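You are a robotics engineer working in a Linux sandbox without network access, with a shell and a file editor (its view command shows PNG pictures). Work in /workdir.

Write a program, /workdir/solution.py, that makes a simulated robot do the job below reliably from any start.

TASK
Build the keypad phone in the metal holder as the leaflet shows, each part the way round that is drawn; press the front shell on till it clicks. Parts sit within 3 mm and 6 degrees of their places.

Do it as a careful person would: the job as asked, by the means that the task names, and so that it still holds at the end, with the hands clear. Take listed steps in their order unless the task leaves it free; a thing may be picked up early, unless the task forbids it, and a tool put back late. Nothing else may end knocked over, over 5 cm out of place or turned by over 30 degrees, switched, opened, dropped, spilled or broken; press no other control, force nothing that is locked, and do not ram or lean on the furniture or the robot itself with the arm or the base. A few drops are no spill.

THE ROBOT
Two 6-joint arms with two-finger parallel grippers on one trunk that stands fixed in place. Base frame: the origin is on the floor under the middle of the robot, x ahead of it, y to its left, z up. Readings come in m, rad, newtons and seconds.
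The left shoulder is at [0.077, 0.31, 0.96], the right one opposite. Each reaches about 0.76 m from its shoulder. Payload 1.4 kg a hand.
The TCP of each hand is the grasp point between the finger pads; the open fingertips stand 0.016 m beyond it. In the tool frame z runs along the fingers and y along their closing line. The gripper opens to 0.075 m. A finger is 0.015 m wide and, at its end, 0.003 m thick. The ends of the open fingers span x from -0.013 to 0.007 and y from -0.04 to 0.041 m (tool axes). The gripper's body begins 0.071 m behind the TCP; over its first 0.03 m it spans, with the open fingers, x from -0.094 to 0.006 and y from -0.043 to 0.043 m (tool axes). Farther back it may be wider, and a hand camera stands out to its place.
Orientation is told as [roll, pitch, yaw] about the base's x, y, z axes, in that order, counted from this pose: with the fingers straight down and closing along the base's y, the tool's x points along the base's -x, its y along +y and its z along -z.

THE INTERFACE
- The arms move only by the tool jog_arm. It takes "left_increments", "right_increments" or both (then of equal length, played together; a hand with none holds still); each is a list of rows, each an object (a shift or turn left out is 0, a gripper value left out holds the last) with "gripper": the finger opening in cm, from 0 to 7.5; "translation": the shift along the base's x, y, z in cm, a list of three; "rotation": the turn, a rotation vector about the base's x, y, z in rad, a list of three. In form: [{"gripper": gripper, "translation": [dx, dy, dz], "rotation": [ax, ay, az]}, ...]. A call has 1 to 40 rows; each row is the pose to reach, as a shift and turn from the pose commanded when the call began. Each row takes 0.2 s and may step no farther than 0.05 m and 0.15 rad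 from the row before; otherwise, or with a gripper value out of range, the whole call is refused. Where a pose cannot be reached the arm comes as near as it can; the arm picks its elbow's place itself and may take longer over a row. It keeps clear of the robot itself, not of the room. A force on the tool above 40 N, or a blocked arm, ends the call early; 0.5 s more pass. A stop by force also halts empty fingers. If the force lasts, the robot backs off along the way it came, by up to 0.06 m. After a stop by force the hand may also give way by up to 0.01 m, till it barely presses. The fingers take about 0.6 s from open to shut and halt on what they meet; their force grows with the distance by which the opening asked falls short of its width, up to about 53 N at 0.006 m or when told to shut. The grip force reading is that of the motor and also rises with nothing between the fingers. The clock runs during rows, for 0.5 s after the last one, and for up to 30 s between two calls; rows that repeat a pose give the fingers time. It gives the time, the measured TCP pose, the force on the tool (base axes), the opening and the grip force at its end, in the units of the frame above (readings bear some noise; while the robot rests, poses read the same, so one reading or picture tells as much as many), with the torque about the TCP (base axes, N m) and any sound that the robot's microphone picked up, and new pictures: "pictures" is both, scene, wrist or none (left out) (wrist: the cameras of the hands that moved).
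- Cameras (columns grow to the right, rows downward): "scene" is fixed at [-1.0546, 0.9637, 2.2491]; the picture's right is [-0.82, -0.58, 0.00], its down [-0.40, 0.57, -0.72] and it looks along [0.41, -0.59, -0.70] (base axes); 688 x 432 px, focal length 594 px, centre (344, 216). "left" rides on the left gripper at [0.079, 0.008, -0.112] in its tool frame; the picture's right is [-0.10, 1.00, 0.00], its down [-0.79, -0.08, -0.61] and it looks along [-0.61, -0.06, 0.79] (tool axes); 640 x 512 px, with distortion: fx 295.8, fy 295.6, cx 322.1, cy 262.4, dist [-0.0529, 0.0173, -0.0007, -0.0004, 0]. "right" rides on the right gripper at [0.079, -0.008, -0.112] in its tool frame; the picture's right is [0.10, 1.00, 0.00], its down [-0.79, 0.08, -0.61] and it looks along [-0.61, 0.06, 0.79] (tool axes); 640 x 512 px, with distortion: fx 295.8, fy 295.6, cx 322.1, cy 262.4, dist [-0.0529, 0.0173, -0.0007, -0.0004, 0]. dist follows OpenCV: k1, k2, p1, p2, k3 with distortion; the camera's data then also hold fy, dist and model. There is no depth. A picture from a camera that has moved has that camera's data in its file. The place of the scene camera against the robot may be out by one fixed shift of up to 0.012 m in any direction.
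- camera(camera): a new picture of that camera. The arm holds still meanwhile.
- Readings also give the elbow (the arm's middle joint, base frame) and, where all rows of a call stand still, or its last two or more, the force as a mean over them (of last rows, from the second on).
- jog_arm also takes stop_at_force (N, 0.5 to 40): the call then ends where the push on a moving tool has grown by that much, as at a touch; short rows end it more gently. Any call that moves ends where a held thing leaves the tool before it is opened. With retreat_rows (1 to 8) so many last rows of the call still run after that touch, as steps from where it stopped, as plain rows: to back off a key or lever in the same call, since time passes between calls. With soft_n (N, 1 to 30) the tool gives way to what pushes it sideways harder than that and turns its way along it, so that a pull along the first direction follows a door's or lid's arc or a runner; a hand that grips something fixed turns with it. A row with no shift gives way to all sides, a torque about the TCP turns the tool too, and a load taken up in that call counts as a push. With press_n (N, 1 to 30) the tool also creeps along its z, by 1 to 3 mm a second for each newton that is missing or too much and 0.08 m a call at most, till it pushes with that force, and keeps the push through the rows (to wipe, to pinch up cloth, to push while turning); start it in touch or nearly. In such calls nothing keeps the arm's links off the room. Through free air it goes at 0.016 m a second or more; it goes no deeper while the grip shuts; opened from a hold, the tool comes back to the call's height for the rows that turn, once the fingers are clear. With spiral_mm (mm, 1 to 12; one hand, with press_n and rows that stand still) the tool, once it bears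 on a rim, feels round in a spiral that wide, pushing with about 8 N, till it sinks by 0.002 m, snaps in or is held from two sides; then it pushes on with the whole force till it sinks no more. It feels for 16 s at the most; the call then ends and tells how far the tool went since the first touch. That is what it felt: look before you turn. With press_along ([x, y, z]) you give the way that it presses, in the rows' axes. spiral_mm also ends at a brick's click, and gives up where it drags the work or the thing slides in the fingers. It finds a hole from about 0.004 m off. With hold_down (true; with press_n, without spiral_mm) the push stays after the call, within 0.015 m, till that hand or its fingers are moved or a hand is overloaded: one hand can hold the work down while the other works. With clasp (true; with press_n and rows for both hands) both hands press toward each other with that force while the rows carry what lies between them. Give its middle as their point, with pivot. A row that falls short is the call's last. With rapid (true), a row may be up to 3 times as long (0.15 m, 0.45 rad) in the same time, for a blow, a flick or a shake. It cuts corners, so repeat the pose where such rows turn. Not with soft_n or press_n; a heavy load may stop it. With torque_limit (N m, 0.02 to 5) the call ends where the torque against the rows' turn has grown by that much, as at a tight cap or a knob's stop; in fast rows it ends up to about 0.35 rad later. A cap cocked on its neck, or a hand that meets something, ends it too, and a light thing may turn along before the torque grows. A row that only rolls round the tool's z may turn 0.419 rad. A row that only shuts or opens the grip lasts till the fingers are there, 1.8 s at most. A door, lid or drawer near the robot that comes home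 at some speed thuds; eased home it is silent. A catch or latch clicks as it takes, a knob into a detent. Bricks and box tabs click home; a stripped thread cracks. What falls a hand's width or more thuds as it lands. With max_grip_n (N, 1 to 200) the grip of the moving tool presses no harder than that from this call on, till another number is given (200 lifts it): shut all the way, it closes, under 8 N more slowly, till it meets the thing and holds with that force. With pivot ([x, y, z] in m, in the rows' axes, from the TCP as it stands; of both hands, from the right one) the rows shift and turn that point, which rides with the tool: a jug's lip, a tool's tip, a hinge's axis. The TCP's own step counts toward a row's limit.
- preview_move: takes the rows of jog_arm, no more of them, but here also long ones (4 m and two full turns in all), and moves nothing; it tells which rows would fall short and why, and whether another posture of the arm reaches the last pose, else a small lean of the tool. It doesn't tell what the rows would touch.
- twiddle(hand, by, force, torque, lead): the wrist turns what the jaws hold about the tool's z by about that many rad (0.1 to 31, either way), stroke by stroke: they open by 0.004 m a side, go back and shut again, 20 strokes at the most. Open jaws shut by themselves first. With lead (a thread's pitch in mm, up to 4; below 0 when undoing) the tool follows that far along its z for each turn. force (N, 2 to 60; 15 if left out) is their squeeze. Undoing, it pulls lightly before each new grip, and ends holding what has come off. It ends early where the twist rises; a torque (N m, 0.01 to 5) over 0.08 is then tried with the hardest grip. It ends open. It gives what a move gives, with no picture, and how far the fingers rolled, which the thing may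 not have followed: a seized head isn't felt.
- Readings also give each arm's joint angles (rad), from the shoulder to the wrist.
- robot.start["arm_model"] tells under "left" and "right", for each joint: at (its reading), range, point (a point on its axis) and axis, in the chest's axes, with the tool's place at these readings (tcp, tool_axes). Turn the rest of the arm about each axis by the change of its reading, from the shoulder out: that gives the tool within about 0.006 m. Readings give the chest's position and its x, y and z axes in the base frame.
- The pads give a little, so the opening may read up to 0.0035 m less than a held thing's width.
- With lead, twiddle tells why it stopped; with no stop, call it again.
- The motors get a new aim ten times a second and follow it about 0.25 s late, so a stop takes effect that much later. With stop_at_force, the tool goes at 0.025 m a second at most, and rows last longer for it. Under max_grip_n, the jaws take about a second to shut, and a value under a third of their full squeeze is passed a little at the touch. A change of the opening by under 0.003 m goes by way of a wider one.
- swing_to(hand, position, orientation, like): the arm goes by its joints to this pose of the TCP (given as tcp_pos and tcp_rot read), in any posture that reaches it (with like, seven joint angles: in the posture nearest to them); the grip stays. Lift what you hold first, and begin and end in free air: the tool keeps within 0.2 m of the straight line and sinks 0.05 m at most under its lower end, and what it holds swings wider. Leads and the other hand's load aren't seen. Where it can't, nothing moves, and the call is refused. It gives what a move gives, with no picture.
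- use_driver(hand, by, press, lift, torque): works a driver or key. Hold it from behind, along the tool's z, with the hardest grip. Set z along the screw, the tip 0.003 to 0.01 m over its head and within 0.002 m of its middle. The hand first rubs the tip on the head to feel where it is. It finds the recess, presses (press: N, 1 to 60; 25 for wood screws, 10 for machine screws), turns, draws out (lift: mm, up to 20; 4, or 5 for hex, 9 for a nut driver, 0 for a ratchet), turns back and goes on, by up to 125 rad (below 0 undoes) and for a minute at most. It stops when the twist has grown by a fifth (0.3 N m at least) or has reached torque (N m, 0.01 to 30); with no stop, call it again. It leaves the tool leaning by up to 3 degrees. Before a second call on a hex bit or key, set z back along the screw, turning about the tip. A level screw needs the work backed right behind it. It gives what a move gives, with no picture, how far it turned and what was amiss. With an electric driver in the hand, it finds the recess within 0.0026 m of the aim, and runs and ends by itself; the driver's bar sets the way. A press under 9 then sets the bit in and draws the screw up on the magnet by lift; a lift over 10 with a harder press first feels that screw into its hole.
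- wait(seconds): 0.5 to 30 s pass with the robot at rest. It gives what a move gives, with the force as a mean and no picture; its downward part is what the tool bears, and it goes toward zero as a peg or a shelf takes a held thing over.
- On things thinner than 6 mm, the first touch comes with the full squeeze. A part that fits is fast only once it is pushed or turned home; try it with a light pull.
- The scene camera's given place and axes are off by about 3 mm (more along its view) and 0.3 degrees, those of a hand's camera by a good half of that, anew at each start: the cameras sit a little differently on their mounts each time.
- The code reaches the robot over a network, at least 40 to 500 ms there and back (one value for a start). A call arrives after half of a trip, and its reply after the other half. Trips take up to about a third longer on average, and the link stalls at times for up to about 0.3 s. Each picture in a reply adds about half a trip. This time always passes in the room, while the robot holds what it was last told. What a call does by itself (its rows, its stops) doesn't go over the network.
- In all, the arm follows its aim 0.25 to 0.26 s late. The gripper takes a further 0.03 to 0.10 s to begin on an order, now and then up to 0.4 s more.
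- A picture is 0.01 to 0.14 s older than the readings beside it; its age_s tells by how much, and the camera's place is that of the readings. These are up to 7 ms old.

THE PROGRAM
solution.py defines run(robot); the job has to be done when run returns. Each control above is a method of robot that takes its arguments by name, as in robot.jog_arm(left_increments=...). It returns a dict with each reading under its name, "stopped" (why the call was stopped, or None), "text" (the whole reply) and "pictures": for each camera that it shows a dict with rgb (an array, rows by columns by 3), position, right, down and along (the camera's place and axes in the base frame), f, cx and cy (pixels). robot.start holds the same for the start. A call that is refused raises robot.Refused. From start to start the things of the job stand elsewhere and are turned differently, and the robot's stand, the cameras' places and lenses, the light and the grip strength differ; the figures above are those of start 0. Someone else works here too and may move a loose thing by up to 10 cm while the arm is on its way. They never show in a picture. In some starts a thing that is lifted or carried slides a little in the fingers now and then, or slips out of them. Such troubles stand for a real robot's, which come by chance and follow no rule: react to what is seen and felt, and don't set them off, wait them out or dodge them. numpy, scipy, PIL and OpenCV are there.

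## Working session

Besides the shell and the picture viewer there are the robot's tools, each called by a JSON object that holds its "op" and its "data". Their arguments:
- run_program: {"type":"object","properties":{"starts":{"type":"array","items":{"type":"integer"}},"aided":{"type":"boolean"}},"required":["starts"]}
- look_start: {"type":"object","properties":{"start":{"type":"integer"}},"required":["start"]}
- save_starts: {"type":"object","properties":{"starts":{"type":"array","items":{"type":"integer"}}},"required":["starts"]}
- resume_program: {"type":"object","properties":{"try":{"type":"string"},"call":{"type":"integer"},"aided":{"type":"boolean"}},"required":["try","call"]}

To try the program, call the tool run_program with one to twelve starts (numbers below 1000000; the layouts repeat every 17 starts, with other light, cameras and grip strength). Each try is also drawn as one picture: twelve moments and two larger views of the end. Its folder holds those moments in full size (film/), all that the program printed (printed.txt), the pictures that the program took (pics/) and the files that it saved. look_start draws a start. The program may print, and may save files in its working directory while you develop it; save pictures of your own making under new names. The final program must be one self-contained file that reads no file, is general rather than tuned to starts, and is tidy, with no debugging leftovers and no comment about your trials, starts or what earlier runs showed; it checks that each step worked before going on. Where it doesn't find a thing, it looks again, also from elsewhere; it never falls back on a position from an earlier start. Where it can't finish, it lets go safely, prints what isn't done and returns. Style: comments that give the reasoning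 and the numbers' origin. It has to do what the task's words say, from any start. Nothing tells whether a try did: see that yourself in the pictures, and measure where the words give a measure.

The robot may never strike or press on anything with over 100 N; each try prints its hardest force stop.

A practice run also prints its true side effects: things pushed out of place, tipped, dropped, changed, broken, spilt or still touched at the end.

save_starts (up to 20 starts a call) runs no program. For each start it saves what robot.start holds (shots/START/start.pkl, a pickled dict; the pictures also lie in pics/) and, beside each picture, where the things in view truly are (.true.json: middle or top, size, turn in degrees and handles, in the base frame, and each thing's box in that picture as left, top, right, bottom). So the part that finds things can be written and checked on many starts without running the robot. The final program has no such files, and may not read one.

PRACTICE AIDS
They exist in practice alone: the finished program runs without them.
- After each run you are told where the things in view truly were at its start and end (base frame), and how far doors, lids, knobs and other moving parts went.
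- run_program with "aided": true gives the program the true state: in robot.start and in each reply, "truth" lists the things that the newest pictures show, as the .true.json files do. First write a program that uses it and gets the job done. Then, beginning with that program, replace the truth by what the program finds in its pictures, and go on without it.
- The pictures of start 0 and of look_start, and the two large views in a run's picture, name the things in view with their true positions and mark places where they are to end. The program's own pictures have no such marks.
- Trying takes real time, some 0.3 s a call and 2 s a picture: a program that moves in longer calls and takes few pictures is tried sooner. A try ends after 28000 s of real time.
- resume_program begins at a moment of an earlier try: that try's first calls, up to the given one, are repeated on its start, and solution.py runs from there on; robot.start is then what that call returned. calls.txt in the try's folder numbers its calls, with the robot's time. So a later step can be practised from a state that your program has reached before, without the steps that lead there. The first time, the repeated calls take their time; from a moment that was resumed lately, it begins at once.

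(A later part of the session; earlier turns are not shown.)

View /tmp/b.png

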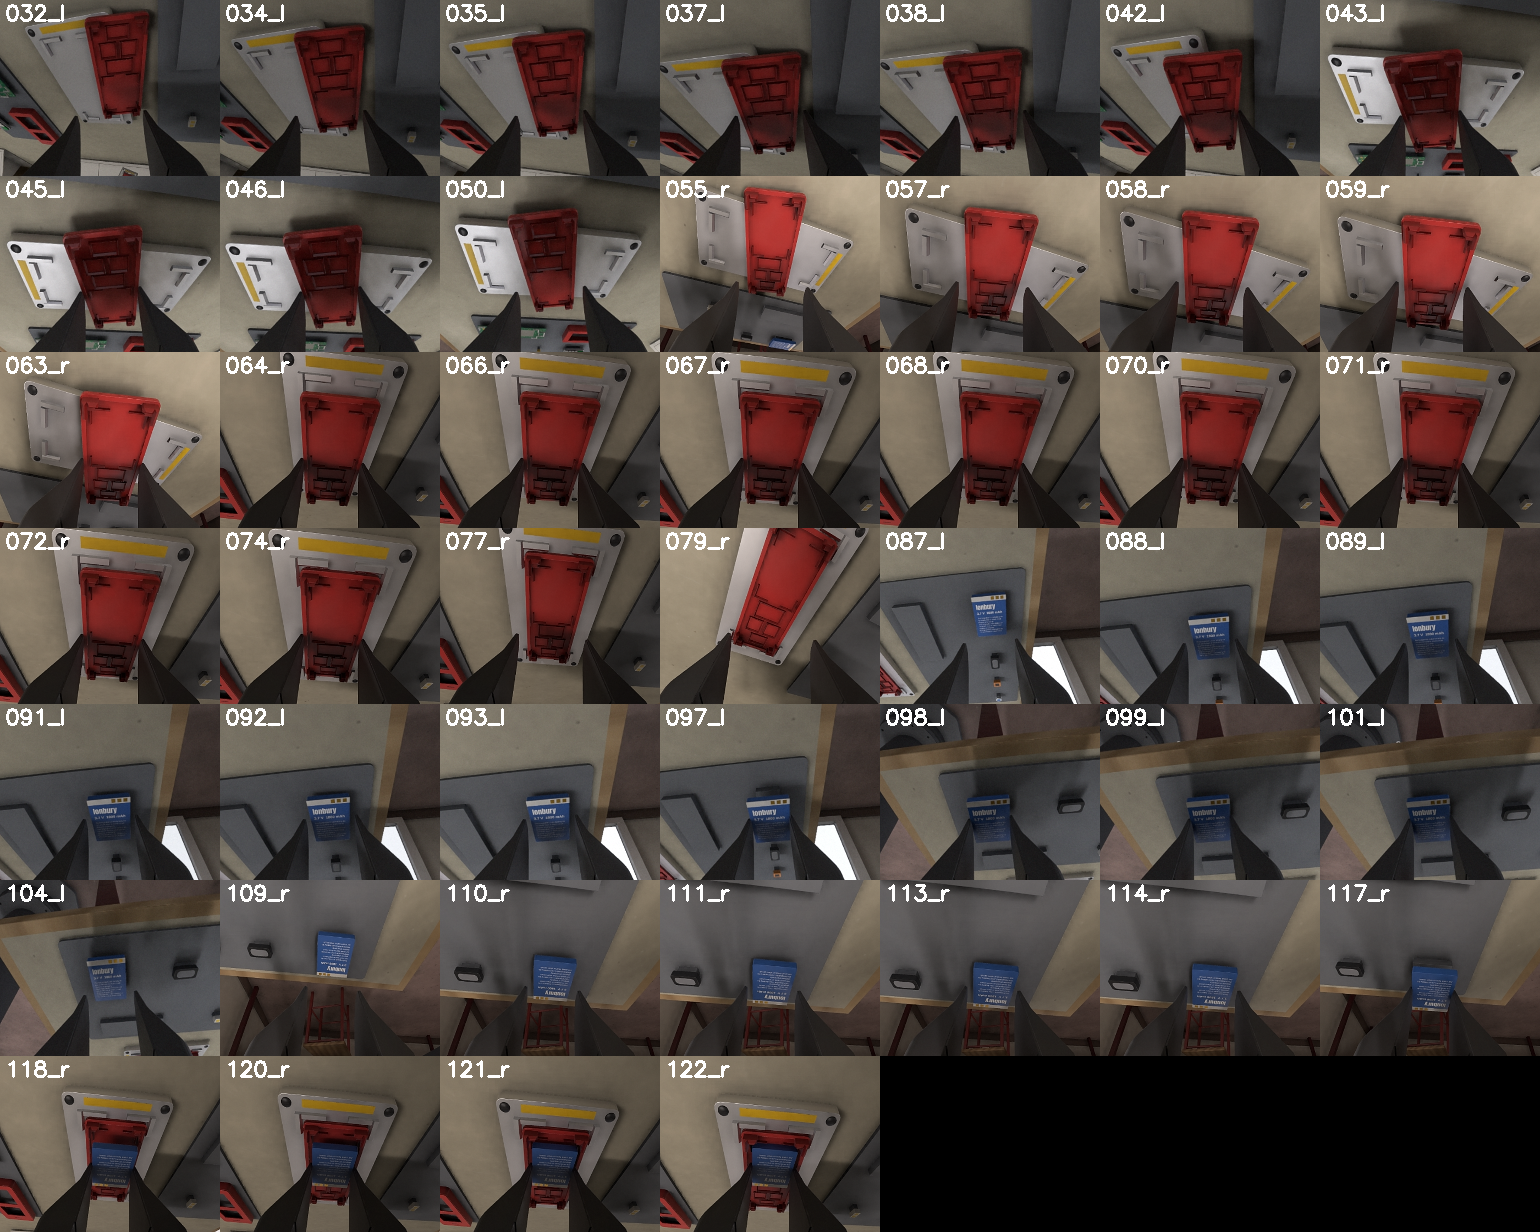

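View /tmp/c.png

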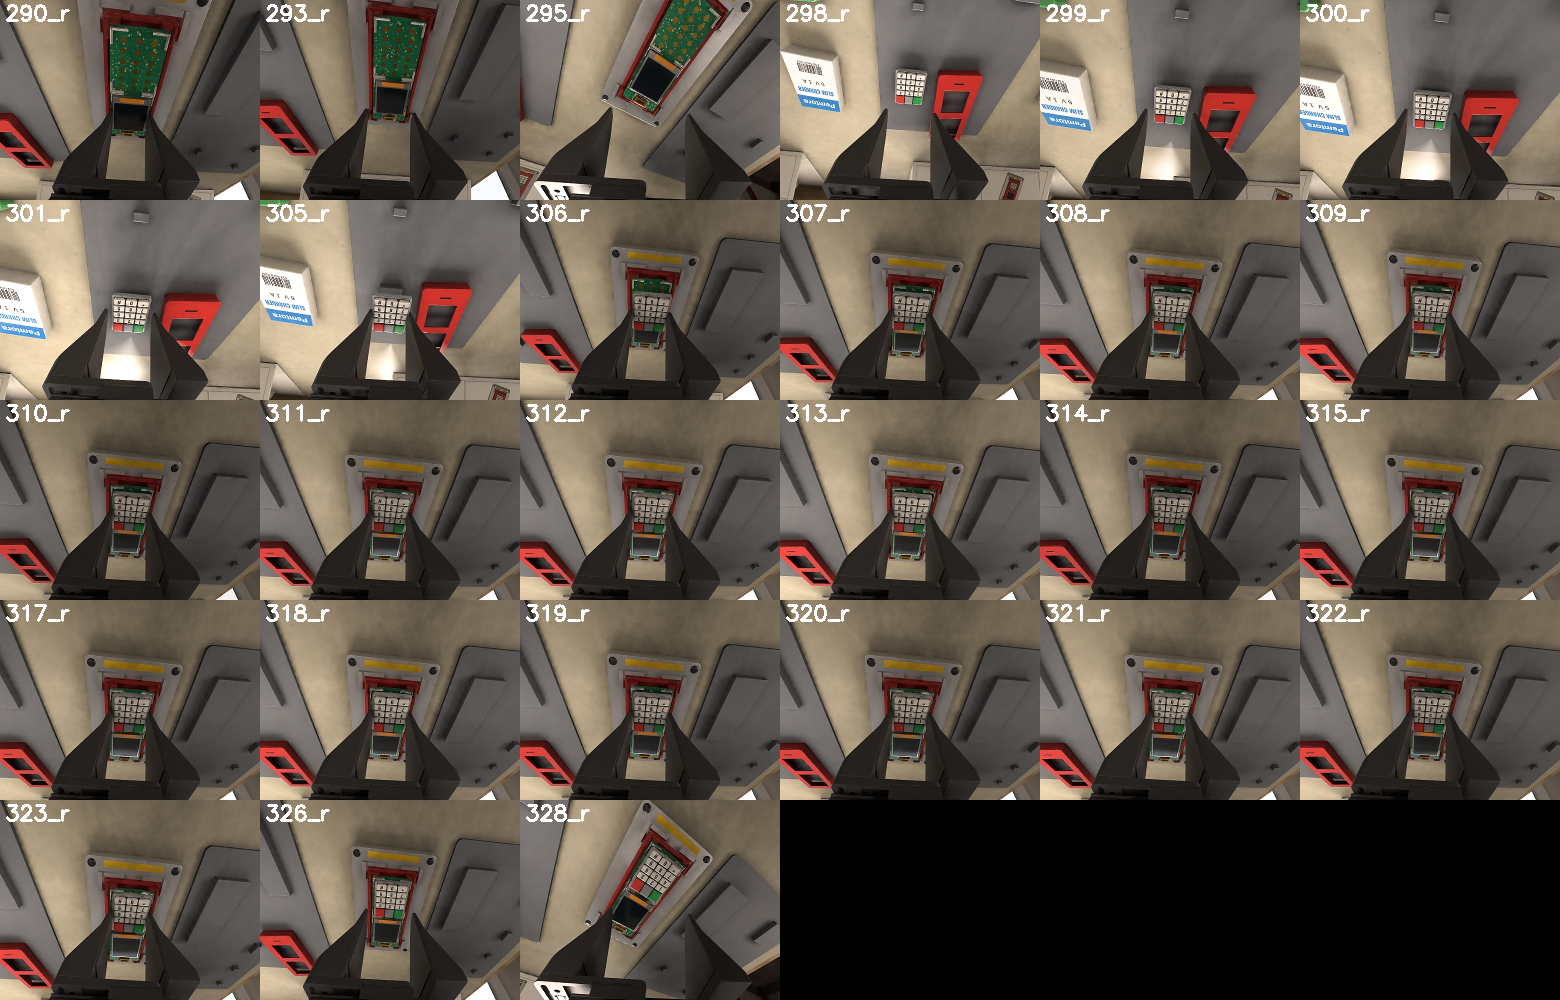

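View /tmp/a.png

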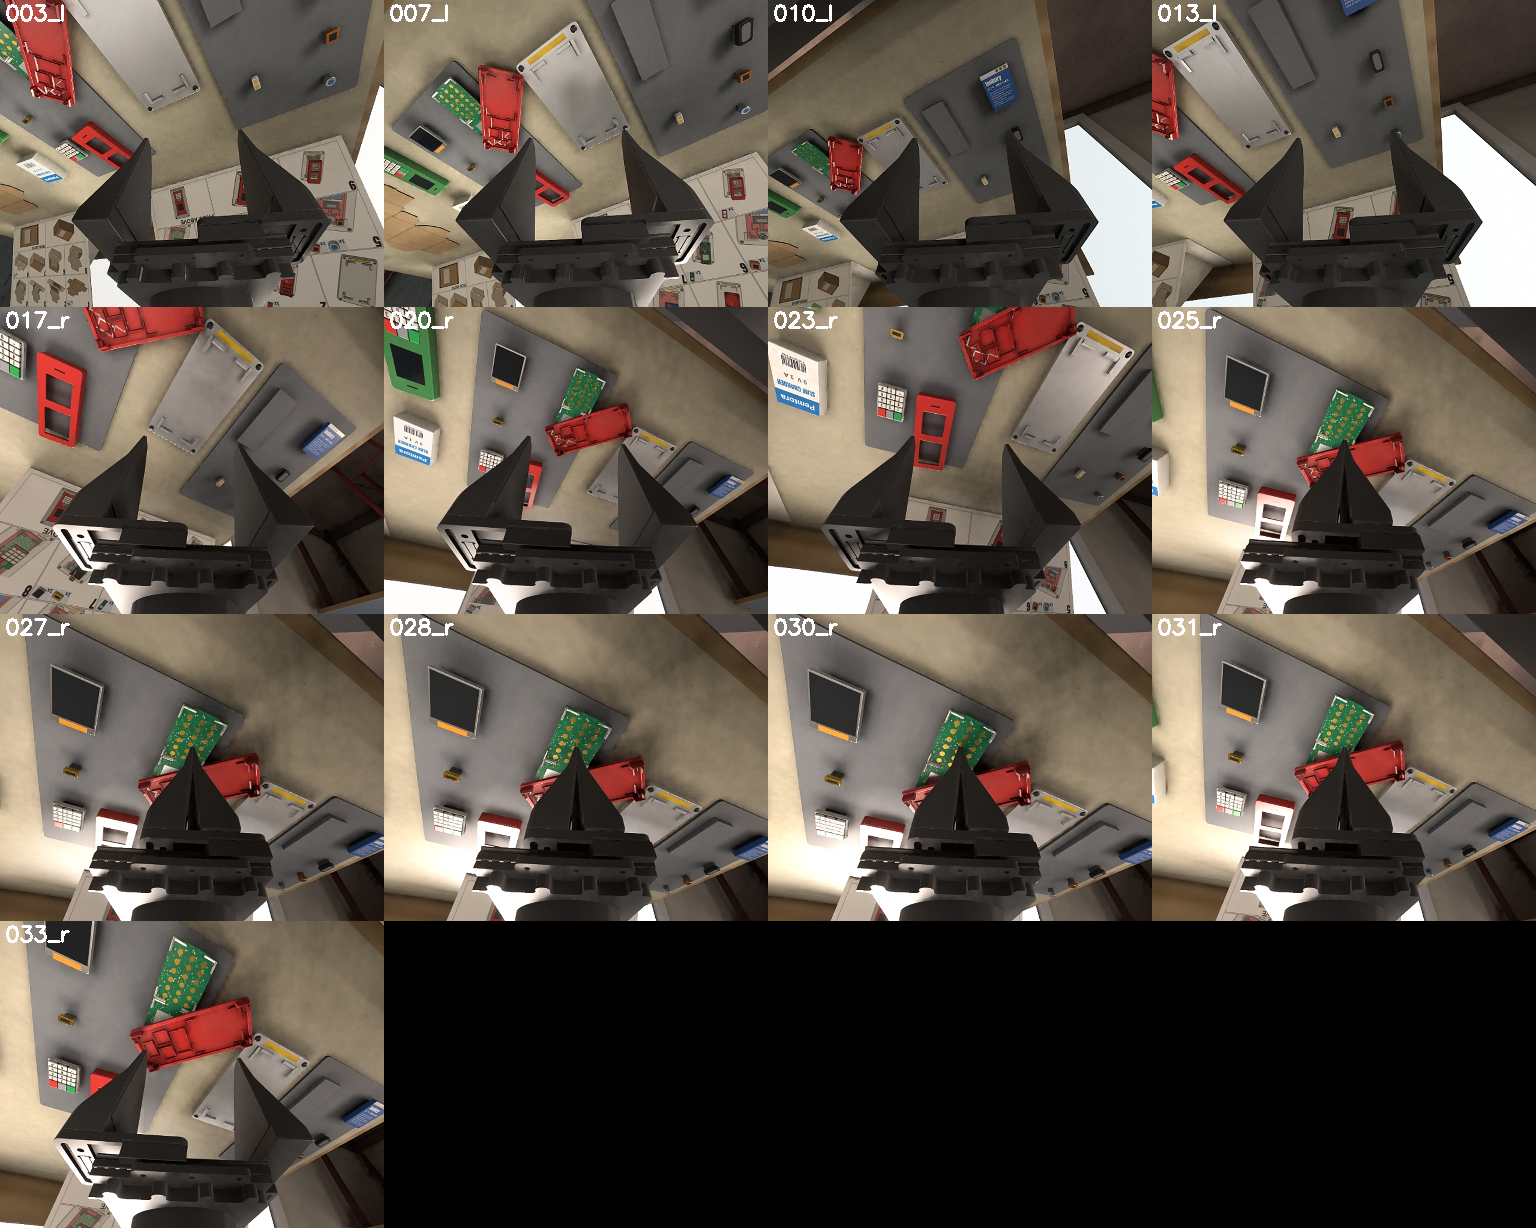

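```bash
cd /workdir; wc -l src/*.py; grep -n "def " src/e_world.py src/g_job.py
```

```text
   116 src/a_geometry.py
   248 src/b_shapes.py
   242 src/c_vision.py
   332 src/d_arm.py
   261 src/e_world.py
   179 src/f_plan.py
   632 src/g_job.py
  2010 total
src/e_world.py:6:    def __init__(self, name, shape, height=STAND, lying=(6, 2)):
src/e_world.py:17:    def __init__(self, robot, things):
src/e_world.py:25:    def locate(self, thing):
src/e_world.py:32:    def pose(self, thing):
src/e_world.py:35:    def relative(self, base, thing):
src/e_world.py:41:    def hand_over(self, thing, hand):
src/e_world.py:46:    def turn(self, thing, yaw):
src/e_world.py:51:    def centre(self, part, grip):
src/e_world.py:59:    def pin(self, thing, base, place, play):
src/e_world.py:63:    def neighbours(self, pose, distance, but):
src/e_world.py:67:    def visibility(self, thing, pose, alone=False):
src/e_world.py:74:        def visible(pose):
src/e_world.py:83:    def fit_floor(self, shape, pose):
src/e_world.py:93:    def take_in(self, fit, shape, predict):
src/e_world.py:97:    def fit_known(self, thing, leeway=0):
src/e_world.py:118:    def track(self, thing, leeway=0, least=0):
src/e_world.py:128:    def retrace(self, thing, leeways, least=0):
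src/e_world.py:133:    def agree(self, fits, a, b):
src/e_world.py:144:    def track_all(self):
src/e_world.py:160:    def look(self, arm):
src/e_world.py:172:    def calibrate(self):
src/e_world.py:176:        def predict():
src/e_world.py:184:    def plausible(self, thing, fit):
src/e_world.py:191:        def colours(points):
src/e_world.py:194:        def colour(points):
src/e_world.py:217:    def seek(self, thing, within=lambda pose: True):
src/g_job.py:18:def lay_out():
src/g_job.py:68:    def __init__(self, robot):
src/g_job.py:81:    def park(self, arm):
src/g_job.py:86:    def make_way(self, arm):
src/g_job.py:90:    def is_clear(self, arm, goal):
src/g_job.py:94:    def go(self, arm, goal, opening=None):
src/g_job.py:102:    def note(self, *words):  #D
src/g_job.py:106:    def look(self, arm):
src/g_job.py:113:    def reach(self, point, tip, arm=None):
src/g_job.py:124:    def view(self, point, distance, arm=None, ahead=0):
src/g_job.py:131:    def is_free(self, pose):
src/g_job.py:136:    def notice(self):
src/g_job.py:147:    def place_mat(self, mat):
src/g_job.py:165:    def find(self, thing, around):
src/g_job.py:177:    def survey(self):
src/g_job.py:198:    def lying(self, part):
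src/g_job.py:203:    def confirm(self, part):
src/g_job.py:210:    def settle(self, part):
src/g_job.py:221:    def holds(self, part):
src/g_job.py:225:    def confirm_held(self, part):
src/g_job.py:240:    def pick(self, part, move):
src/g_job.py:253:        def off_grip():
src/g_job.py:259:        def approach(height):
src/g_job.py:304:    def lying_under(self, part):
src/g_job.py:313:    def press(self, part, point, depth):
src/g_job.py:333:    def loosen(self, part, under):
src/g_job.py:337:        def clearance(point):
src/g_job.py:351:    def offsets(self, part, base, place):
src/g_job.py:356:    def miss(self, part, move):
src/g_job.py:366:    def carry(self, part, move, height):
src/g_job.py:371:    def touch_down(self, part, move):
src/g_job.py:395:    def insert(self, part, move):
src/g_job.py:399:        def is_down(limit):
src/g_job.py:442:    def release(self, part, gap):
src/g_job.py:451:    def seat_near(self, part):
src/g_job.py:456:    def check_seat(self, part):
src/g_job.py:486:    def way_back(self, part):
src/g_job.py:500:    def recover(self, part):
src/g_job.py:518:    def choose(self, part):
src/g_job.py:534:    def advance(self, part):
src/g_job.py:553:    def square_motor(self):
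src/g_job.py:561:    def has_clicked(self):
src/g_job.py:564:    def install(self, part):
src/g_job.py:591:    def snap(self):
src/g_job.py:604:    def withdraw(self):
src/g_job.py:614:def run(robot):
```

```bash
cd /workdir; sed -n 1,140p src/g_job.py
```

```text
# --------------------------------------------------------------------------
# The job.
# --------------------------------------------------------------------------

GRIP_FORCE = 15          # N; the parts weigh a few grams
MOVED = spread(4, 1.5, 3, 7)             # how far a thing that was nudged is sought around its place
TIPPED = spread(2, 2, 18, 7)             # and a small part that may lean on its pocket's wall
PUSH = 4.0               # commanded beyond the seat; the arm gives about 1 mm for each newton
BAR = np.array([0, -1.0, 12.8])          # on the front shell, between its windows
SLID = np.diag([2.5, 0.3, 2.5, 0.03, 0.15, 0.03]) ** 2   # how a part can slide between the pads (tool axes)
SUNK = spread(0.3, 3, 0.8, 0.2)          # and its likeliest slide, straight down: a search that narrow is finer


class Setback(Failure):
    """A step went wrong in a way that another try can mend."""


def lay_out():
    """The holder, the mats, and the parts in the leaflet's order.

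    A part is given by its shape, the part it sits in, the middle of its pocket
    there, the height of the pocket's guides, and its holds (see Part).
    """
    holder = Thing('holder', holder_shape(), PLATE, lying=(0.1, 0.05))
    rear = Part('rear shell', rear_shape(), holder, (0, 0, 0), 4,
                [(0.6,), (1.4,), (6, 53, 50, 12), (6, -53, 50, 12)], lying=(6, 10))
    board = Part('main board', board_shape(), rear, (0, 0, 9.1), 3.1, [(-3,), (0.3,)])
    battery = Part('battery', battery_shape(), rear, (0, -24.05, 1.2), 3, [(2.9,), (3.6,)])
    torch = Part('torch', torch_shape(), rear, (0, 48.15, 1.2), 3, [(2.9,), (3.6,)])
    speaker = Part('loudspeaker', speaker_shape(), rear, (0, 14.1, 1.2), 3, [(2.9,), (3.6,)])
    motor = Part('motor', motor_shape(), rear, (9.5, 32.1, 1.2), 3, [(2.9,), (3.6,)])
    motor.seats = motor.seats[:1]        # nothing shows its way round, so it keeps the one it is laid out in
    lens = Part('rear camera', lens_shape(), rear, (-9.5, 32.1, 1.2), 3, [(2.9,), (3.6,)])
    earpiece = Part('earpiece', earpiece_shape(), board, (0, 49.5, 1.25), 2.7, [(2.3,), (1.6,)])
    display = Part('display', display_shape(), board, (0, 20.3, 1.25), 2, [(1.1,), (1.9,)])
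    keypad = Part('keypad', keypad_shape(), board, (0, -29, 1.25), 2, [(1.1,), (1.9,)])
    front = Part('front shell', front_shape(), rear, (0, 0, 4), 9, [(6,), (8.6,)], height=MAT + 2, lying=(5, 4))
    # Each mat has a stand for each of its parts, at these places in the mat's own axes.
    mats = []
    for name, length, homes in (
            ('left mat', 270, {rear: (50, -65), battery: (-45, -90), speaker: (-45, -10), lens: (-45, 45),
                               motor: (-45, 100), torch: (40, 60)}),
            ('right mat', 290, {board: (-50, -80), display: (45, -100), earpiece: (45, -25), keypad: (45, 55),
                                front: (-50, 75)})):
        stands = [(*home, *(0.7 * part.shape.size[[1, 0] if part in (speaker, torch) else [0, 1]]))
                  for part, home in homes.items() if part is not front]
        mats.append(Thing(name, mat_shape(length, stands)))
        for part, home in homes.items():
            part.home = mats[-1], flat(*home, (MAT if part is front else STAND) - TABLE)
    # Where one grip cannot turn a part far enough, it is laid down half way, across a stand or the holder.
    crosswise = [flat(yaw=side * angle * DEGREE) for side in (-1, 1) for angle in (90, 78, 102, 66, 114)]
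    rear.rests = [(holder, turn) for turn in crosswise]
    for part, stand in ((battery, battery), (display, display), (front, board), (board, board), (keypad, keypad)):
        part.rests = [(stand.home[0], stand.home[1] @ turn) for turn in crosswise]
    eighths = [k * math.pi / 4 for k in range(8)]
    for part in (earpiece, display, keypad):     # the board's stand is free by then, and both arms reach it
        part.rests += [(board.home[0], board.home[1] @ flat(yaw=yaw)) for yaw in eighths]
    # The small parts first touch a flat top near their pockets: the battery, or the board's shield.
    for part in (torch, speaker, motor, lens):
        part.pad = battery, (0, 8, 6.7)
    earpiece.pad = board, (0, 21, 1.25)
    for part in (torch, speaker, motor, lens, earpiece):
        part.rests += [(part.pad[0], flat(*part.pad[1], yaw)) for yaw in eighths]
    return holder, mats, [rear, battery, torch, speaker, motor, lens, board, earpiece, display, keypad, front]


class Job:
    def __init__(self, robot):
        self.robot = robot
        self.holder, self.mats, self.parts = lay_out()
        self.rear, self.motor, self.front = (self.parts[k] for k in (0, 4, -1))
        # Large things are sought first: they explain edges that small ones might be taken for.
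        by_size = sorted(self.parts, key=lambda part: -norm(part.shape.size))
        self.world = World(robot, [self.holder] + by_size[:3] + self.mats + by_size[3:])
        self.busy = list(self.world.arms)        # the arms that are not parked
        self.hold = self.taken_from = None       # the last part's move, and where the part lay
        self.is_gauged = False                   # whether a touch has told how the part lies in the fingers
        self.unseen = 0                          # pictures in a row that did not show it there
        self.caught = []                         # for each failed lift of the rear shell, what came up with it

    def park(self, arm):
        """Takes a hand out to its own side, where the other arm cannot meet it."""
        arm.go(hand_pose(280, -430 * arm.chain.mirror, 920), look=False)
        self.busy.remove(arm)

    def make_way(self, arm):
        for other in [other for other in self.busy if other is not arm]:
            self.park(other)

    def is_clear(self, arm, goal):
        self.make_way(arm)
        return arm.is_clear(goal)

    def go(self, arm, goal, opening=None):
        """Moves one arm, with the other out of its way, and looks."""
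        self.make_way(arm)
        self.busy = [arm]
        arm.go(goal, opening)
        self.look(arm)
        self.note('go', twist(inv(arm.tool()[0]) @ goal)[:3] @ goal[:3, :3].T * -1)  #D

    def note(self, *words):  #D
        np.set_printoptions(precision=2, suppress=True, linewidth=200)  #D
        print(f'[{self.robot.n} {self.world.arm.reply["time"]:.0f}s {self.world.arm.side[0]}]', *words, '|', ' '.join(f'{t.name[:6]}:{t.fit.share:.2f}/{t.fit.cost:.0f}' for t in self.world.things if t.fit))  #D
#D
    def look(self, arm):
        self.world.look(arm)
        if arm.opening > 8 and not any(part.hand is arm for part in self.parts):
            self.world.calibrate()

    # ---- finding ----

    def reach(self, point, tip, arm=None):
        """An arm and a pose, as upright as may be, that bring a point of the tool to a point in the room."""
        arms = [arm] if arm else sorted(self.world.arms, key=lambda arm: norm(point[:2] - arm.chain.points[0, :2]))
        for arm, lean in itertools.product(arms, LEANS):
            outward = point[:2] - arm.chain.points[0, :2]
            goal = hand_pose(*point, 0.6 * math.atan2(outward[1], outward[0]), lean) @ inv(flat(*tip))
            joints = arm.chain.inverse(arm.rough_reading(goal))
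            if arm.chain.slack(joints) > 0.1 and joints[2] > 0.6 and self.is_clear(arm, goal):
                return arm, goal
        return None, None

    def view(self, point, distance, arm=None, ahead=0):
        """Looks at a point along the fingers, or with the hand so far ahead of it; False if no arm gets there."""
        arm, goal = self.reach(point, (ahead, 0, distance), arm)
        if arm:
            self.go(arm, goal, 75)
        return arm is not None

    def is_free(self, pose):
        """Whether a thing that is sought can lie at a pose."""
        return not any(norm((self.world.pose(other) - pose)[:2, 3]) < 5 for other in self.parts
                       if other.known and other.fit and other.shape.is_small)

    def notice(self):
        """Seeks all that is still unknown in the newest picture."""
        for thing in self.world.things:
            if not thing.known and thing not in self.mats:
                self.world.seek(thing, self.is_free)
```

```bash
cd /workdir; sed -n 140,632p src/g_job.py | grep -v '#D'
```

```text
                self.world.seek(thing, self.is_free)
        for mat in self.mats:
            if not mat.known:
                self.place_mat(mat)

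    def place_mat(self, mat):
        """A mat's few edges are easily mistaken, so it is placed by three or more parts on its stands."""
        poses = {part: self.world.pose(part) for part in self.parts if part.known and part.home[0] is mat}
        best, agreeing = None, []
        for a, b in itertools.combinations(poses, 2):
            way, plan = (complex(*change[:2, 3]) for change in (poses[b] - poses[a], b.home[1] - a.home[1]))
            pose = flat(*poses[a][:2, 3], TABLE, np.angle(way / plan)) @ flat(*-a.home[1][:2, 3])
            on_stands = [part for part in poses if norm((pose @ part.home[1] - poses[part])[:2, 3]) < 8]
            if len(on_stands) > len(agreeing):
                best, agreeing = pose, on_stands
        if len(agreeing) > 2:
            self.world.kalman.reset(mat.estimate, best, spread(15, 0.1, 0.05, 10))
            mat.known = True
            for part in agreeing:
                place = part.home[1] @ flat(yaw=yaw_of(inv(best) @ poses[part]))
                self.world.pin(part, mat, place, spread(2, 50, 50, 50))

    def find(self, thing, around):
        """Looks over the bench, outward from a point, from high up and then from nearer."""
        grid = [np.array([x, y, STAND]) for x in (270, 380, 490, 590) for y in range(-280, 321, 150)]
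        grid.sort(key=lambda point: norm(point - around))
        views = [(around, 130), (around, 65)] + [(point, 130) for point in grid[:4]]
        views += [(point, 65) for point in grid[:6]] + [(point, 110) for point in grid[4:]]
        for point, distance in views:
            if not thing.known and self.view(point, distance):
                self.notice()
        if not thing.known:
            raise Failure(f'the {thing.name} is nowhere to be seen')

    def survey(self):
        """Each arm learns its errors at the holder, then looks over its mat."""
        self.find(self.holder, np.array([430, 30, STAND]))       # the search begins amid the arms' common reach
        for arm in sorted(self.world.arms, key=lambda arm: arm not in self.busy):
            for ahead, aside in ((0, 0), (-70, 140), (50, 140)):
                if self.view(self.world.pose(self.holder)[:3, 3] + [ahead, -aside * arm.chain.mirror, 0], 130, arm):
                    self.notice()
        for mat, aside in zip(self.mats, (170, -170)):       # they lie on either side of the holder
            with contextlib.suppress(Failure):
                self.find(mat, self.world.pose(self.holder)[:3, 3] + [0, aside, 0])
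        for part in self.parts:
            mat, home = part.home
            if mat.known:
                stand = (self.world.pose(mat) @ home)[:3, 3]
                # Things get moved by 10 cm at most: what was found farther off is in doubt.
                part.known &= part is self.rear or norm(self.world.pose(part)[:3, 3] - stand) < 130
                if not part.known and self.view(stand, 65):
                    self.notice()

    # ---- moving a part ----

    def lying(self, part):
        """A loose part's pose. A tilt within the fit's errors is taken for none."""
        pose = self.world.pose(part)
        return levelled(pose) if tilt_of(pose) < 3 * DEGREE else pose

    def confirm(self, part):
        """Makes sure that the newest picture shows a loose part where it is thought to be."""
        if not part.fit and not self.world.retrace(part, (MOVED, TIPPED) if part.shape.is_small else (MOVED,)):
            part.known = False
            self.notice()
            raise Setback(f'the {part.name} is not where it was')

    def settle(self, part):
        """Pictures leave a small part's height in doubt by 2 mm and more; a stand or a pad under it does not."""
        if part.shape.is_small:
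            world, (pad, point) = self.world, part.pad
            flat_top = np.minimum(pad.shape.size[:2] / 2 - 2, 37)        # the board has guides farther out
            for base, place, extent in ((*part.home, 6), (pad, flat(z=point[2]), flat_top)):
                offset = inv(world.pose(base) @ place) @ world.pose(part)
                if base.known and (np.abs(offset[:2, 3]) < extent).all() and -4 < offset[2, 3] < 7:
                    world.pin(part, base, place @ flat(*offset[:2, 3], 0, yaw_of(offset)), spread(50, 0.1, 0.3, 50))

    def holds(self, part):
        """The fingers shut all the way when a part slips out."""
        return part.hand is not None and part.hand.opening > 0.5 * min(part.shape.size[:2])

    def confirm_held(self, part):
        """Makes sure that the part is in the hand, and measures it anew if it has slid."""
        if not self.holds(part):
            raise Setback(f'the {part.name} has slipped out')
        share = part.fit.share if part.fit and part.fit.cost < 14 else 0
        into_part = adjoint(inv(part.estimate.value))
        # It counts as slid only if it fits clearly better elsewhere.
        if share < 0.8 and self.world.retrace(part, (into_part @ SLID @ into_part.T, SUNK), max(0.62, share + 0.18)):
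            self.is_gauged = False
        self.unseen = 0 if part.fit else self.unseen + 1
        if self.unseen > 2:
            raise Setback(f'the {part.name} is not to be seen in the fingers')

    def pick(self, part, move):
        """Steers the open fingers down around a part, shuts them and lifts it."""
        arm, grip, world = move.arm, move.grip, self.world
        opening = min(75, grip.width + 2 * move.gaps[0])
        planned = self.lying(part)
        self.go(arm, raised(planned @ grip.pose, 50), max(opening, 40))
        self.confirm(part)
        self.settle(part)
        if part is self.rear:
            self.notice()        # it may lie across another part
        if np.abs(mapped(planned, part.shape.corners) - mapped(self.lying(part), part.shape.corners)).max() > 8:
            raise Setback(f'the {part.name} has moved')

        def off_grip():
            """How far the fingertips are from the grip: along the pads, across them, and up."""
            goal = self.lying(part) @ grip.pose
            miss = mapped(arm.tool()[0], FINGERTIP) - mapped(goal, FINGERTIP)
            return np.abs(miss @ flat(yaw=yaw_of(goal))[:3, :3])

        def approach(height):
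            self.go(arm, raised(self.lying(part) @ grip.pose, height), opening)
            self.confirm(part)
            return off_grip()

        hover = part.shape.size[2] - grip.tip + 3 + max(part.shape.size) / 2 * math.sin(tilt_of(self.lying(part)))
        approach(hover + 6)
        for _ in range(4):
            miss = approach(hover)
            if miss[0] < 2.5 and miss[1] < 0.5 * move.gaps[0]:
                break
        # Landings scatter by about 0.6 mm, so they are repeated; the limits ease a little each time.
        for attempt in range(9):
            miss = approach(0)
            if (miss < np.array([1.3, 1.0, 0.5]) * (1 + 0.15 * attempt)).all():
                arm.grip(0, max_grip_n=GRIP_FORCE)
                # The arm may have crept up or down meanwhile; the shells and the board allow 1 mm more of that.
                if off_grip()[2] < 1.1 + 0.06 * attempt + (part.shape.size[0] > 40):
                    break
                arm.grip(opening)
                world.kalman.loosen(part.estimate, spread(1, 0.2, 1, 3))
        else:
            raise Setback(f'the fingers do not get down around the {part.name}')
        self.hold, self.taken_from, self.is_gauged, self.unseen = move, self.lying(part), False, 0
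        world.hand_over(part, arm)
        part.lying = 6, 12       # from now on it may end up askew
        if not grip.width - 4.5 < arm.opening < grip.width + 2.5:        # the pads give by up to 3.5 mm
            self.release(part, 4)
            raise Setback(f'the fingers did not close on the {part.name}')
        world.centre(part, grip.pose)
        under = self.lying_under(part)
        arm.follow(arm.rise(22), look=True)
        self.look(arm)
        self.confirm_held(part)
        if under and not under.fit and not world.track(under, MOVED):
            under.known = False
            self.caught.append(under)
            raise Setback(f'the {under.name} has come up with the {part.name}')

    def lying_under(self, part):
        """Another part that this one lies across, or None. Only the rear shell is left lying about."""
        for other in self.parts if part is self.rear else ():
            if other.known and other is not part:
                points = mapped(inv(self.world.pose(part)) @ self.world.pose(other), other.shape.points)
                if (np.abs(points[:, :2]) < part.shape.size[:2] / 2).all(1).any():
                    return other
        return None

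    def press(self, part, point, depth):
        """Presses on a point of a part with the shut fingertips, and lifts them again."""
        world = self.world
        arm, goal = self.reach(mapped(world.pose(part), point), FINGERTIP)
        if arm is None:
            raise Setback(f'the {part.name} is out of reach')
        hold = inv(world.pose(part)) @ goal
        for height in (40, 10, 4, 4, 4, 4):
            self.go(arm, raised(world.pose(part) @ hold, height), 0)
            if not part.installed:       # the phone stays put, and the holder shows where it is
                self.confirm(part)
            miss = mapped(inv(world.pose(part)) @ arm.tool()[0], FINGERTIP) - point
            if height == 4 and norm(miss[:2]) < 2:
                break
        arm.sink(miss[2] + depth)
        arm.follow(arm.rise(35), look=True)
        return arm

    def loosen(self, part, under):
        """A part that lies across another may be wedged on its ribs. A light tap on the lower one can free it."""
        world, over = self.world, inv(self.world.pose(part)) @ self.world.pose(under)

        def clearance(point):
            return (np.abs(mapped(over, point)[:2]) - part.shape.size[:2] / 2).max()

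        # These points are over the stand, so the lower part does not tip.
        point = max((np.array([0, share, 1]) * under.shape.size for share in (-0.27, 0.27)), key=clearance)
        if clearance(point) > 14:        # room for the fingers
            arm = self.press(under, point, PUSH)
            world.kalman.loosen(part.estimate, spread(1, 2, 4, 1))
            world.kalman.loosen(under.estimate, spread(0.5, 0.5, 2, 0.5))
            self.look(arm)
            self.view(world.pose(part)[:3, 3], 65, arm)
            self.confirm(part)

    def offsets(self, part, base, place):
        """Where the corners of the part's underside are, from their places."""
        corners = part.shape.corners
        return mapped(inv(self.world.pose(base) @ place) @ self.world.pose(part), corners) - corners

    def miss(self, part, move):
        """How far the held part's worst corner is aside of its place, and how high the part is."""
        self.confirm_held(part)
        slide = twist(move.grip.pose @ part.estimate.value)
        if move.seating and (norm(slide[:3]) > 5 or norm(slide[3:]) > 12 * DEGREE):
            raise Setback(f'the {part.name} has slid in the fingers')
        offsets = self.offsets(part, move.base, move.place)
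        return norm(offsets[:, :2], axis=1).max(), offsets[:, 2].mean()

    def carry(self, part, move, height):
        """Brings the held part to a height over its place."""
        self.go(move.arm, raised(self.world.pose(move.base) @ move.place @ inv(part.estimate.value), height))
        return self.miss(part, move)

    def touch_down(self, part, move):
        """Brings the held part down on a stand or a pad.

        One picture cannot tell a small part's distance from the camera; the
        height of what it touches does.
        """
        self.carry(part, move, 15)
        for attempt in range(8):
            aside, height = self.carry(part, move, 3)
            # A stand is 0.7 times as wide as its part; a pad is wider than it.
            tolerance = 4 if move.base in self.parts else (0.15 + 0.01 * attempt) * min(*part.shape.size[:2], 15) + 0.3
            if aside < tolerance:
                move.arm.sink(height + PUSH + 1)
                self.look(move.arm)
                self.confirm_held(part)
                heights = self.offsets(part, move.base, move.place)[:, 2]
                # Its lowest corner touches; as the arm is soft, a tilted part is turned half way back.
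                self.world.pin(part, move.base, raised(move.place, np.ptp(heights) / 4), spread(50, 0.15, 50, 50))
                self.is_gauged = True
                if self.miss(part, move)[0] < 1.3 * tolerance:
                    return
        raise Setback(f'the {part.name} does not come down where it should')

    def insert(self, part, move):
        """Sets the held part into its seat. Each try begins above the guides."""
        arm, world = move.arm, self.world

        def is_down(limit):
            world.kalman.loosen(move.base.estimate, spread(0.08, 0.01, 0.01, 0.05))     # it has play too
            self.look(arm)
            if part is self.front and self.has_clicked():
                return True
            aside, height = self.miss(part, move)
            return height < limit and aside < 1

        hover, has_risen = part.entry + 1.5, False
        if not part.pad:
            self.carry(part, move, hover + 16)
            self.carry(part, move, hover + 4)
        for attempt in range(12):
            if part.pad and not self.is_gauged:
                self.touch_down(part, move.onto(*part.pad))
                # Fingertips that reach this far down would land on the pocket's walls.
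                if mapped(inv(part.estimate.value), FINGERTIP)[2] < part.entry - 1.7:
                    self.release(part, GAPS[1])
                    raise Setback(f'the {part.name} sits too deep in the fingers')
                self.carry(part, move, hover + 5)
            aside, height = self.carry(part, move, hover)
            if not part.fit and not has_risen:       # if it has slid, that may show against another ground
                has_risen = True
                self.carry(part, move, hover + 16)
                continue
            # Play and chamfer take up 1.3 mm; half of that is left for the way down.
            if aside > 0.6 + 0.06 * attempt or (part.pad and not self.is_gauged):
                continue
            arm.sink(height + (2 * PUSH if part is self.front else PUSH))
            if is_down(1.0):
                return
            seat = world.pose(move.base) @ move.place
            offset = seat[:3, :3] @ self.offsets(part, move.base, move.place).mean(0)
            if norm(offset[:2]) < 1.8:
                arm.rub(-np.r_[offset[:2], 2])
                # Below the chamfer, what holds it up is the fingertips: it will drop the rest.
                if is_down(np.clip(part.entry - 1.3, 1, 3)):
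                    return
        raise Setback(f'the {part.name} does not go into its place')

    def release(self, part, gap):
        """Opens the fingers by a gap and draws them straight up."""
        arm = part.hand
        self.world.hand_over(part, None)
        arm.grip(arm.opening + 0.5 + 2 * gap)        # the pads had given by 0.5 mm
        self.world.kalman.loosen(part.estimate, spread(0.5, 0.6, 2, 1.5))
        arm.follow(arm.rise(25), look=True)
        self.look(arm)

    def seat_near(self, part):
        """Of the seats that are the same to a part, the one it is nearest to; and its corners' offsets."""
        pairs = [(seat, self.offsets(part, part.parent, seat)) for seat in part.seats]
        return min(pairs, key=lambda pair: norm(pair[1]))

    def check_seat(self, part):
        """Looks at a part that was put in from more nearly above: one view cannot tell high from near."""
        world = self.world
        self.view(world.pose(part)[:3, 3], 45, world.arm, ahead=30)
        self.confirm(part)
        below = [other for other in self.parts if other.installed]
        if part in (self.rear, self.front):      # the first part has none under it, and the last hides them
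            below.append(self.holder)
        if not any(other.fit for other in below):
            raise Setback(f'the {part.parent.name} is not to be seen under the {part.name}')
        seat, offsets = self.seat_near(part)
        if offsets[:, 2].max() < -0.5:       # it cannot be under its seat, so it is nearer than it seems
            world.pin(part, part.parent, seat, spread(50, 0.2, 50, 50))
            seat, offsets = self.seat_near(part)
        # A part that hangs on a guide is nearly that high there; the front shell may still ride on
        # its catches. What comes out alike again and again is a bias of the pictures, so the limits
        # grow, though not to the 3 mm that the task allows.
        slack = 0.3 * min(part.checks, 3)
        part.checks += 1
        height = 1.45 if part.shape.is_small or part.entry < 3 else 1.85
        if (norm(offsets[:, :2], axis=1).max() > 1.6 + slack
                or offsets[:, 2].max() > (3.5 if part is self.front else height + slack)):
            return False
        # From here on it is a landmark for its base, within the pocket's play.
        size = norm(part.shape.size[:2])
        world.kalman.loosen(part.estimate, spread(0.1, 0.2, 20 / size, 10 / size))
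        world.pin(part, part.parent, seat, spread(0.3, 2 if part is self.front else 0.2, 15 / size, 40 / size))
        return True

    def way_back(self, part):
        """The move that lays the held part down again: on its pad, where it lay, or from the phone onto its stand."""
        if part.pad:
            return self.hold.onto(*part.pad) if self.hold.seating else self.hold
        arm, grip, gap = self.hold.arm, self.hold.grip, self.hold.gaps[0]
        place = inv(self.world.pose(self.holder)) @ self.taken_from
        mat, home = part.home
        if mat.known and part is not self.rear and (np.abs(place[:2, 3]) < self.rear.shape.size[:2] / 2).all():
            places = [home @ flat(yaw=quarter * math.pi / 2) for quarter in range(4)]
            for move in Planner(self.world, part).moves(self.taken_from, mat, places, False):
                if move.arm is arm and move.grip is grip:
                    return move
        return Move(arm, grip, (gap, gap), self.holder, place, False, 0)

    def recover(self, part):
        """After a setback: what is still held is laid down again, and the hand goes up."""
        arm = part.hand or self.world.arm
        if self.holds(part):
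            back = self.way_back(part)
            with contextlib.suppress(Setback, Stopped):
                self.touch_down(part, back)
                return self.release(part, back.gaps[1])
            # Failing that, the tool goes to where it would be with the part as it was taken.
            with contextlib.suppress(Stopped):
                for height in (15, 5, 1) if self.holds(part) else ():
                    self.go(arm, raised(self.world.pose(back.base) @ back.place @ back.grip.pose, height))
        if part.hand:
            self.release(part, 2.5)
        elif arm.reading[2, 3] < TRANSIT:
            arm.follow(arm.rise(25), look=True)
            self.look(arm)

    def choose(self, part):
        """The part's next move; if there is none, each hand first looks at the part from nearer.

        One view cannot tell low from far, and a part that seems sunk into what
        it lies on leaves the fingers no room.
        """
        for arm in (None, *sorted(self.world.arms, key=lambda arm: arm not in self.busy)):
            if arm and self.view(self.world.pose(part)[:3, 3], 55, arm, ahead=30):
                self.confirm(part)
                self.settle(part)
            if move := Planner(self.world, part).plan(self.lying(part), self.is_clear):
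                return move
        part.known = False
        raise Setback(f'no grip on the {part.name} takes it to its seat')

    def advance(self, part):
        """Takes a part one move further: onto a stand for a new grip, or into its seat."""
        if part is self.rear and self.caught:
            under = self.caught[-1]
            if len(self.caught) > 1:
                raise Failure(f'the {part.name} is jammed in the {under.name}, and is left rather than forced')
            self.find(under, self.world.pose(under)[:3, 3])
        if under := self.lying_under(part):
            self.loosen(part, under)
        move = self.choose(part)
        move.grip.cost += 0.7        # should this fail, other grips get their turn
        self.pick(part, move)
        if move.seating:
            self.insert(part, move)
        else:
            self.touch_down(part, move)
        self.release(part, move.gaps[1])

    def square_motor(self):
        """The motor is round. On its stand it counts as square to the mat, and elsewhere to the phone."""
        world, motor = self.world, self.motor
        mat, home = motor.home
        on_stand = mat.known and norm((world.pose(mat) @ home - world.pose(motor))[:2, 3]) < 10
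        world.turn(motor, yaw_of(inv(world.pose(motor)) @ world.pose(mat if on_stand else motor.parent)))
        motor.is_newly_found = False

    def has_clicked(self):
        return any(arm.clicked for arm in self.world.arms)

    def install(self, part):
        """Looks, moves the part and looks again, until it is seen to sit in its seat."""
        for arm in self.world.arms:
            arm.clicked = False
        for _ in range(14):
            try:
                mat, home = part.home
                self.find(part, self.world.pose(part)[:3, 3] if part.estimate.value[2, 3] else
                          (self.world.pose(mat) @ home)[:3, 3])
                if part is self.motor and part.is_newly_found:
                    self.square_motor()
                # A front shell that has clicked must not be lifted: the whole phone would come along.
                is_caught = part is self.front and self.has_clicked()
                if is_caught or np.abs(self.seat_near(part)[1]).max() < 4:
                    if self.check_seat(part) or is_caught:
                        part.installed = True
                        return
                    print(f'Trying again: the {part.name} is not down in its seat.')
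                self.advance(part)
            except (Setback, Stopped) as setback:
                print(f'Trying again: {setback}.')
                with contextlib.suppress(Stopped):
                    self.recover(part)
        raise Failure(f'the {part.name} could not be fitted')

    def snap(self):
        """Unless it clicked when it was pushed on, presses the front shell with the shut fingertips."""
        world, front = self.world, self.front
        for depth in (12, 22, 32):       # each mm gives 0.5 to 1 N
            if not self.has_clicked():
                with contextlib.suppress(Stopped):
                    arm = self.press(front, BAR, depth)
                    world.kalman.loosen(front.estimate, spread(0.3, 1.5, 1, 0.3))
                    self.look(arm)
        if not self.has_clicked():
            raise Failure('the front shell does not click')

    def withdraw(self):
        """Lays down what is still held and takes the hands away."""
        steps = [functools.partial(self.recover, part) for part in self.parts if part.hand]
        for step in steps + [functools.partial(self.park, arm) for arm in self.busy]:
            try:
                step()
            except (Failure, self.robot.Refused) as failure:
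                print(f'While withdrawing: {failure}.')


def run(robot):
    """Builds the phone; if that fails, it tells what is left to do. The hands end empty and clear."""
    job = Job(robot)
    try:
        job.survey()
        for part in job.parts:
            job.install(part)
        job.snap()
        print('The phone is built, and its front shell has clicked on.')
    except (Failure, robot.Refused, np.linalg.LinAlgError) as failure:
        undone = [f'fitting the {part.name}' for part in job.parts if not part.installed]
        print(f'Giving up: {failure}. Not done: {", ".join(undone + ["pressing the front shell on"])}.')
    finally:
        job.withdraw()
```

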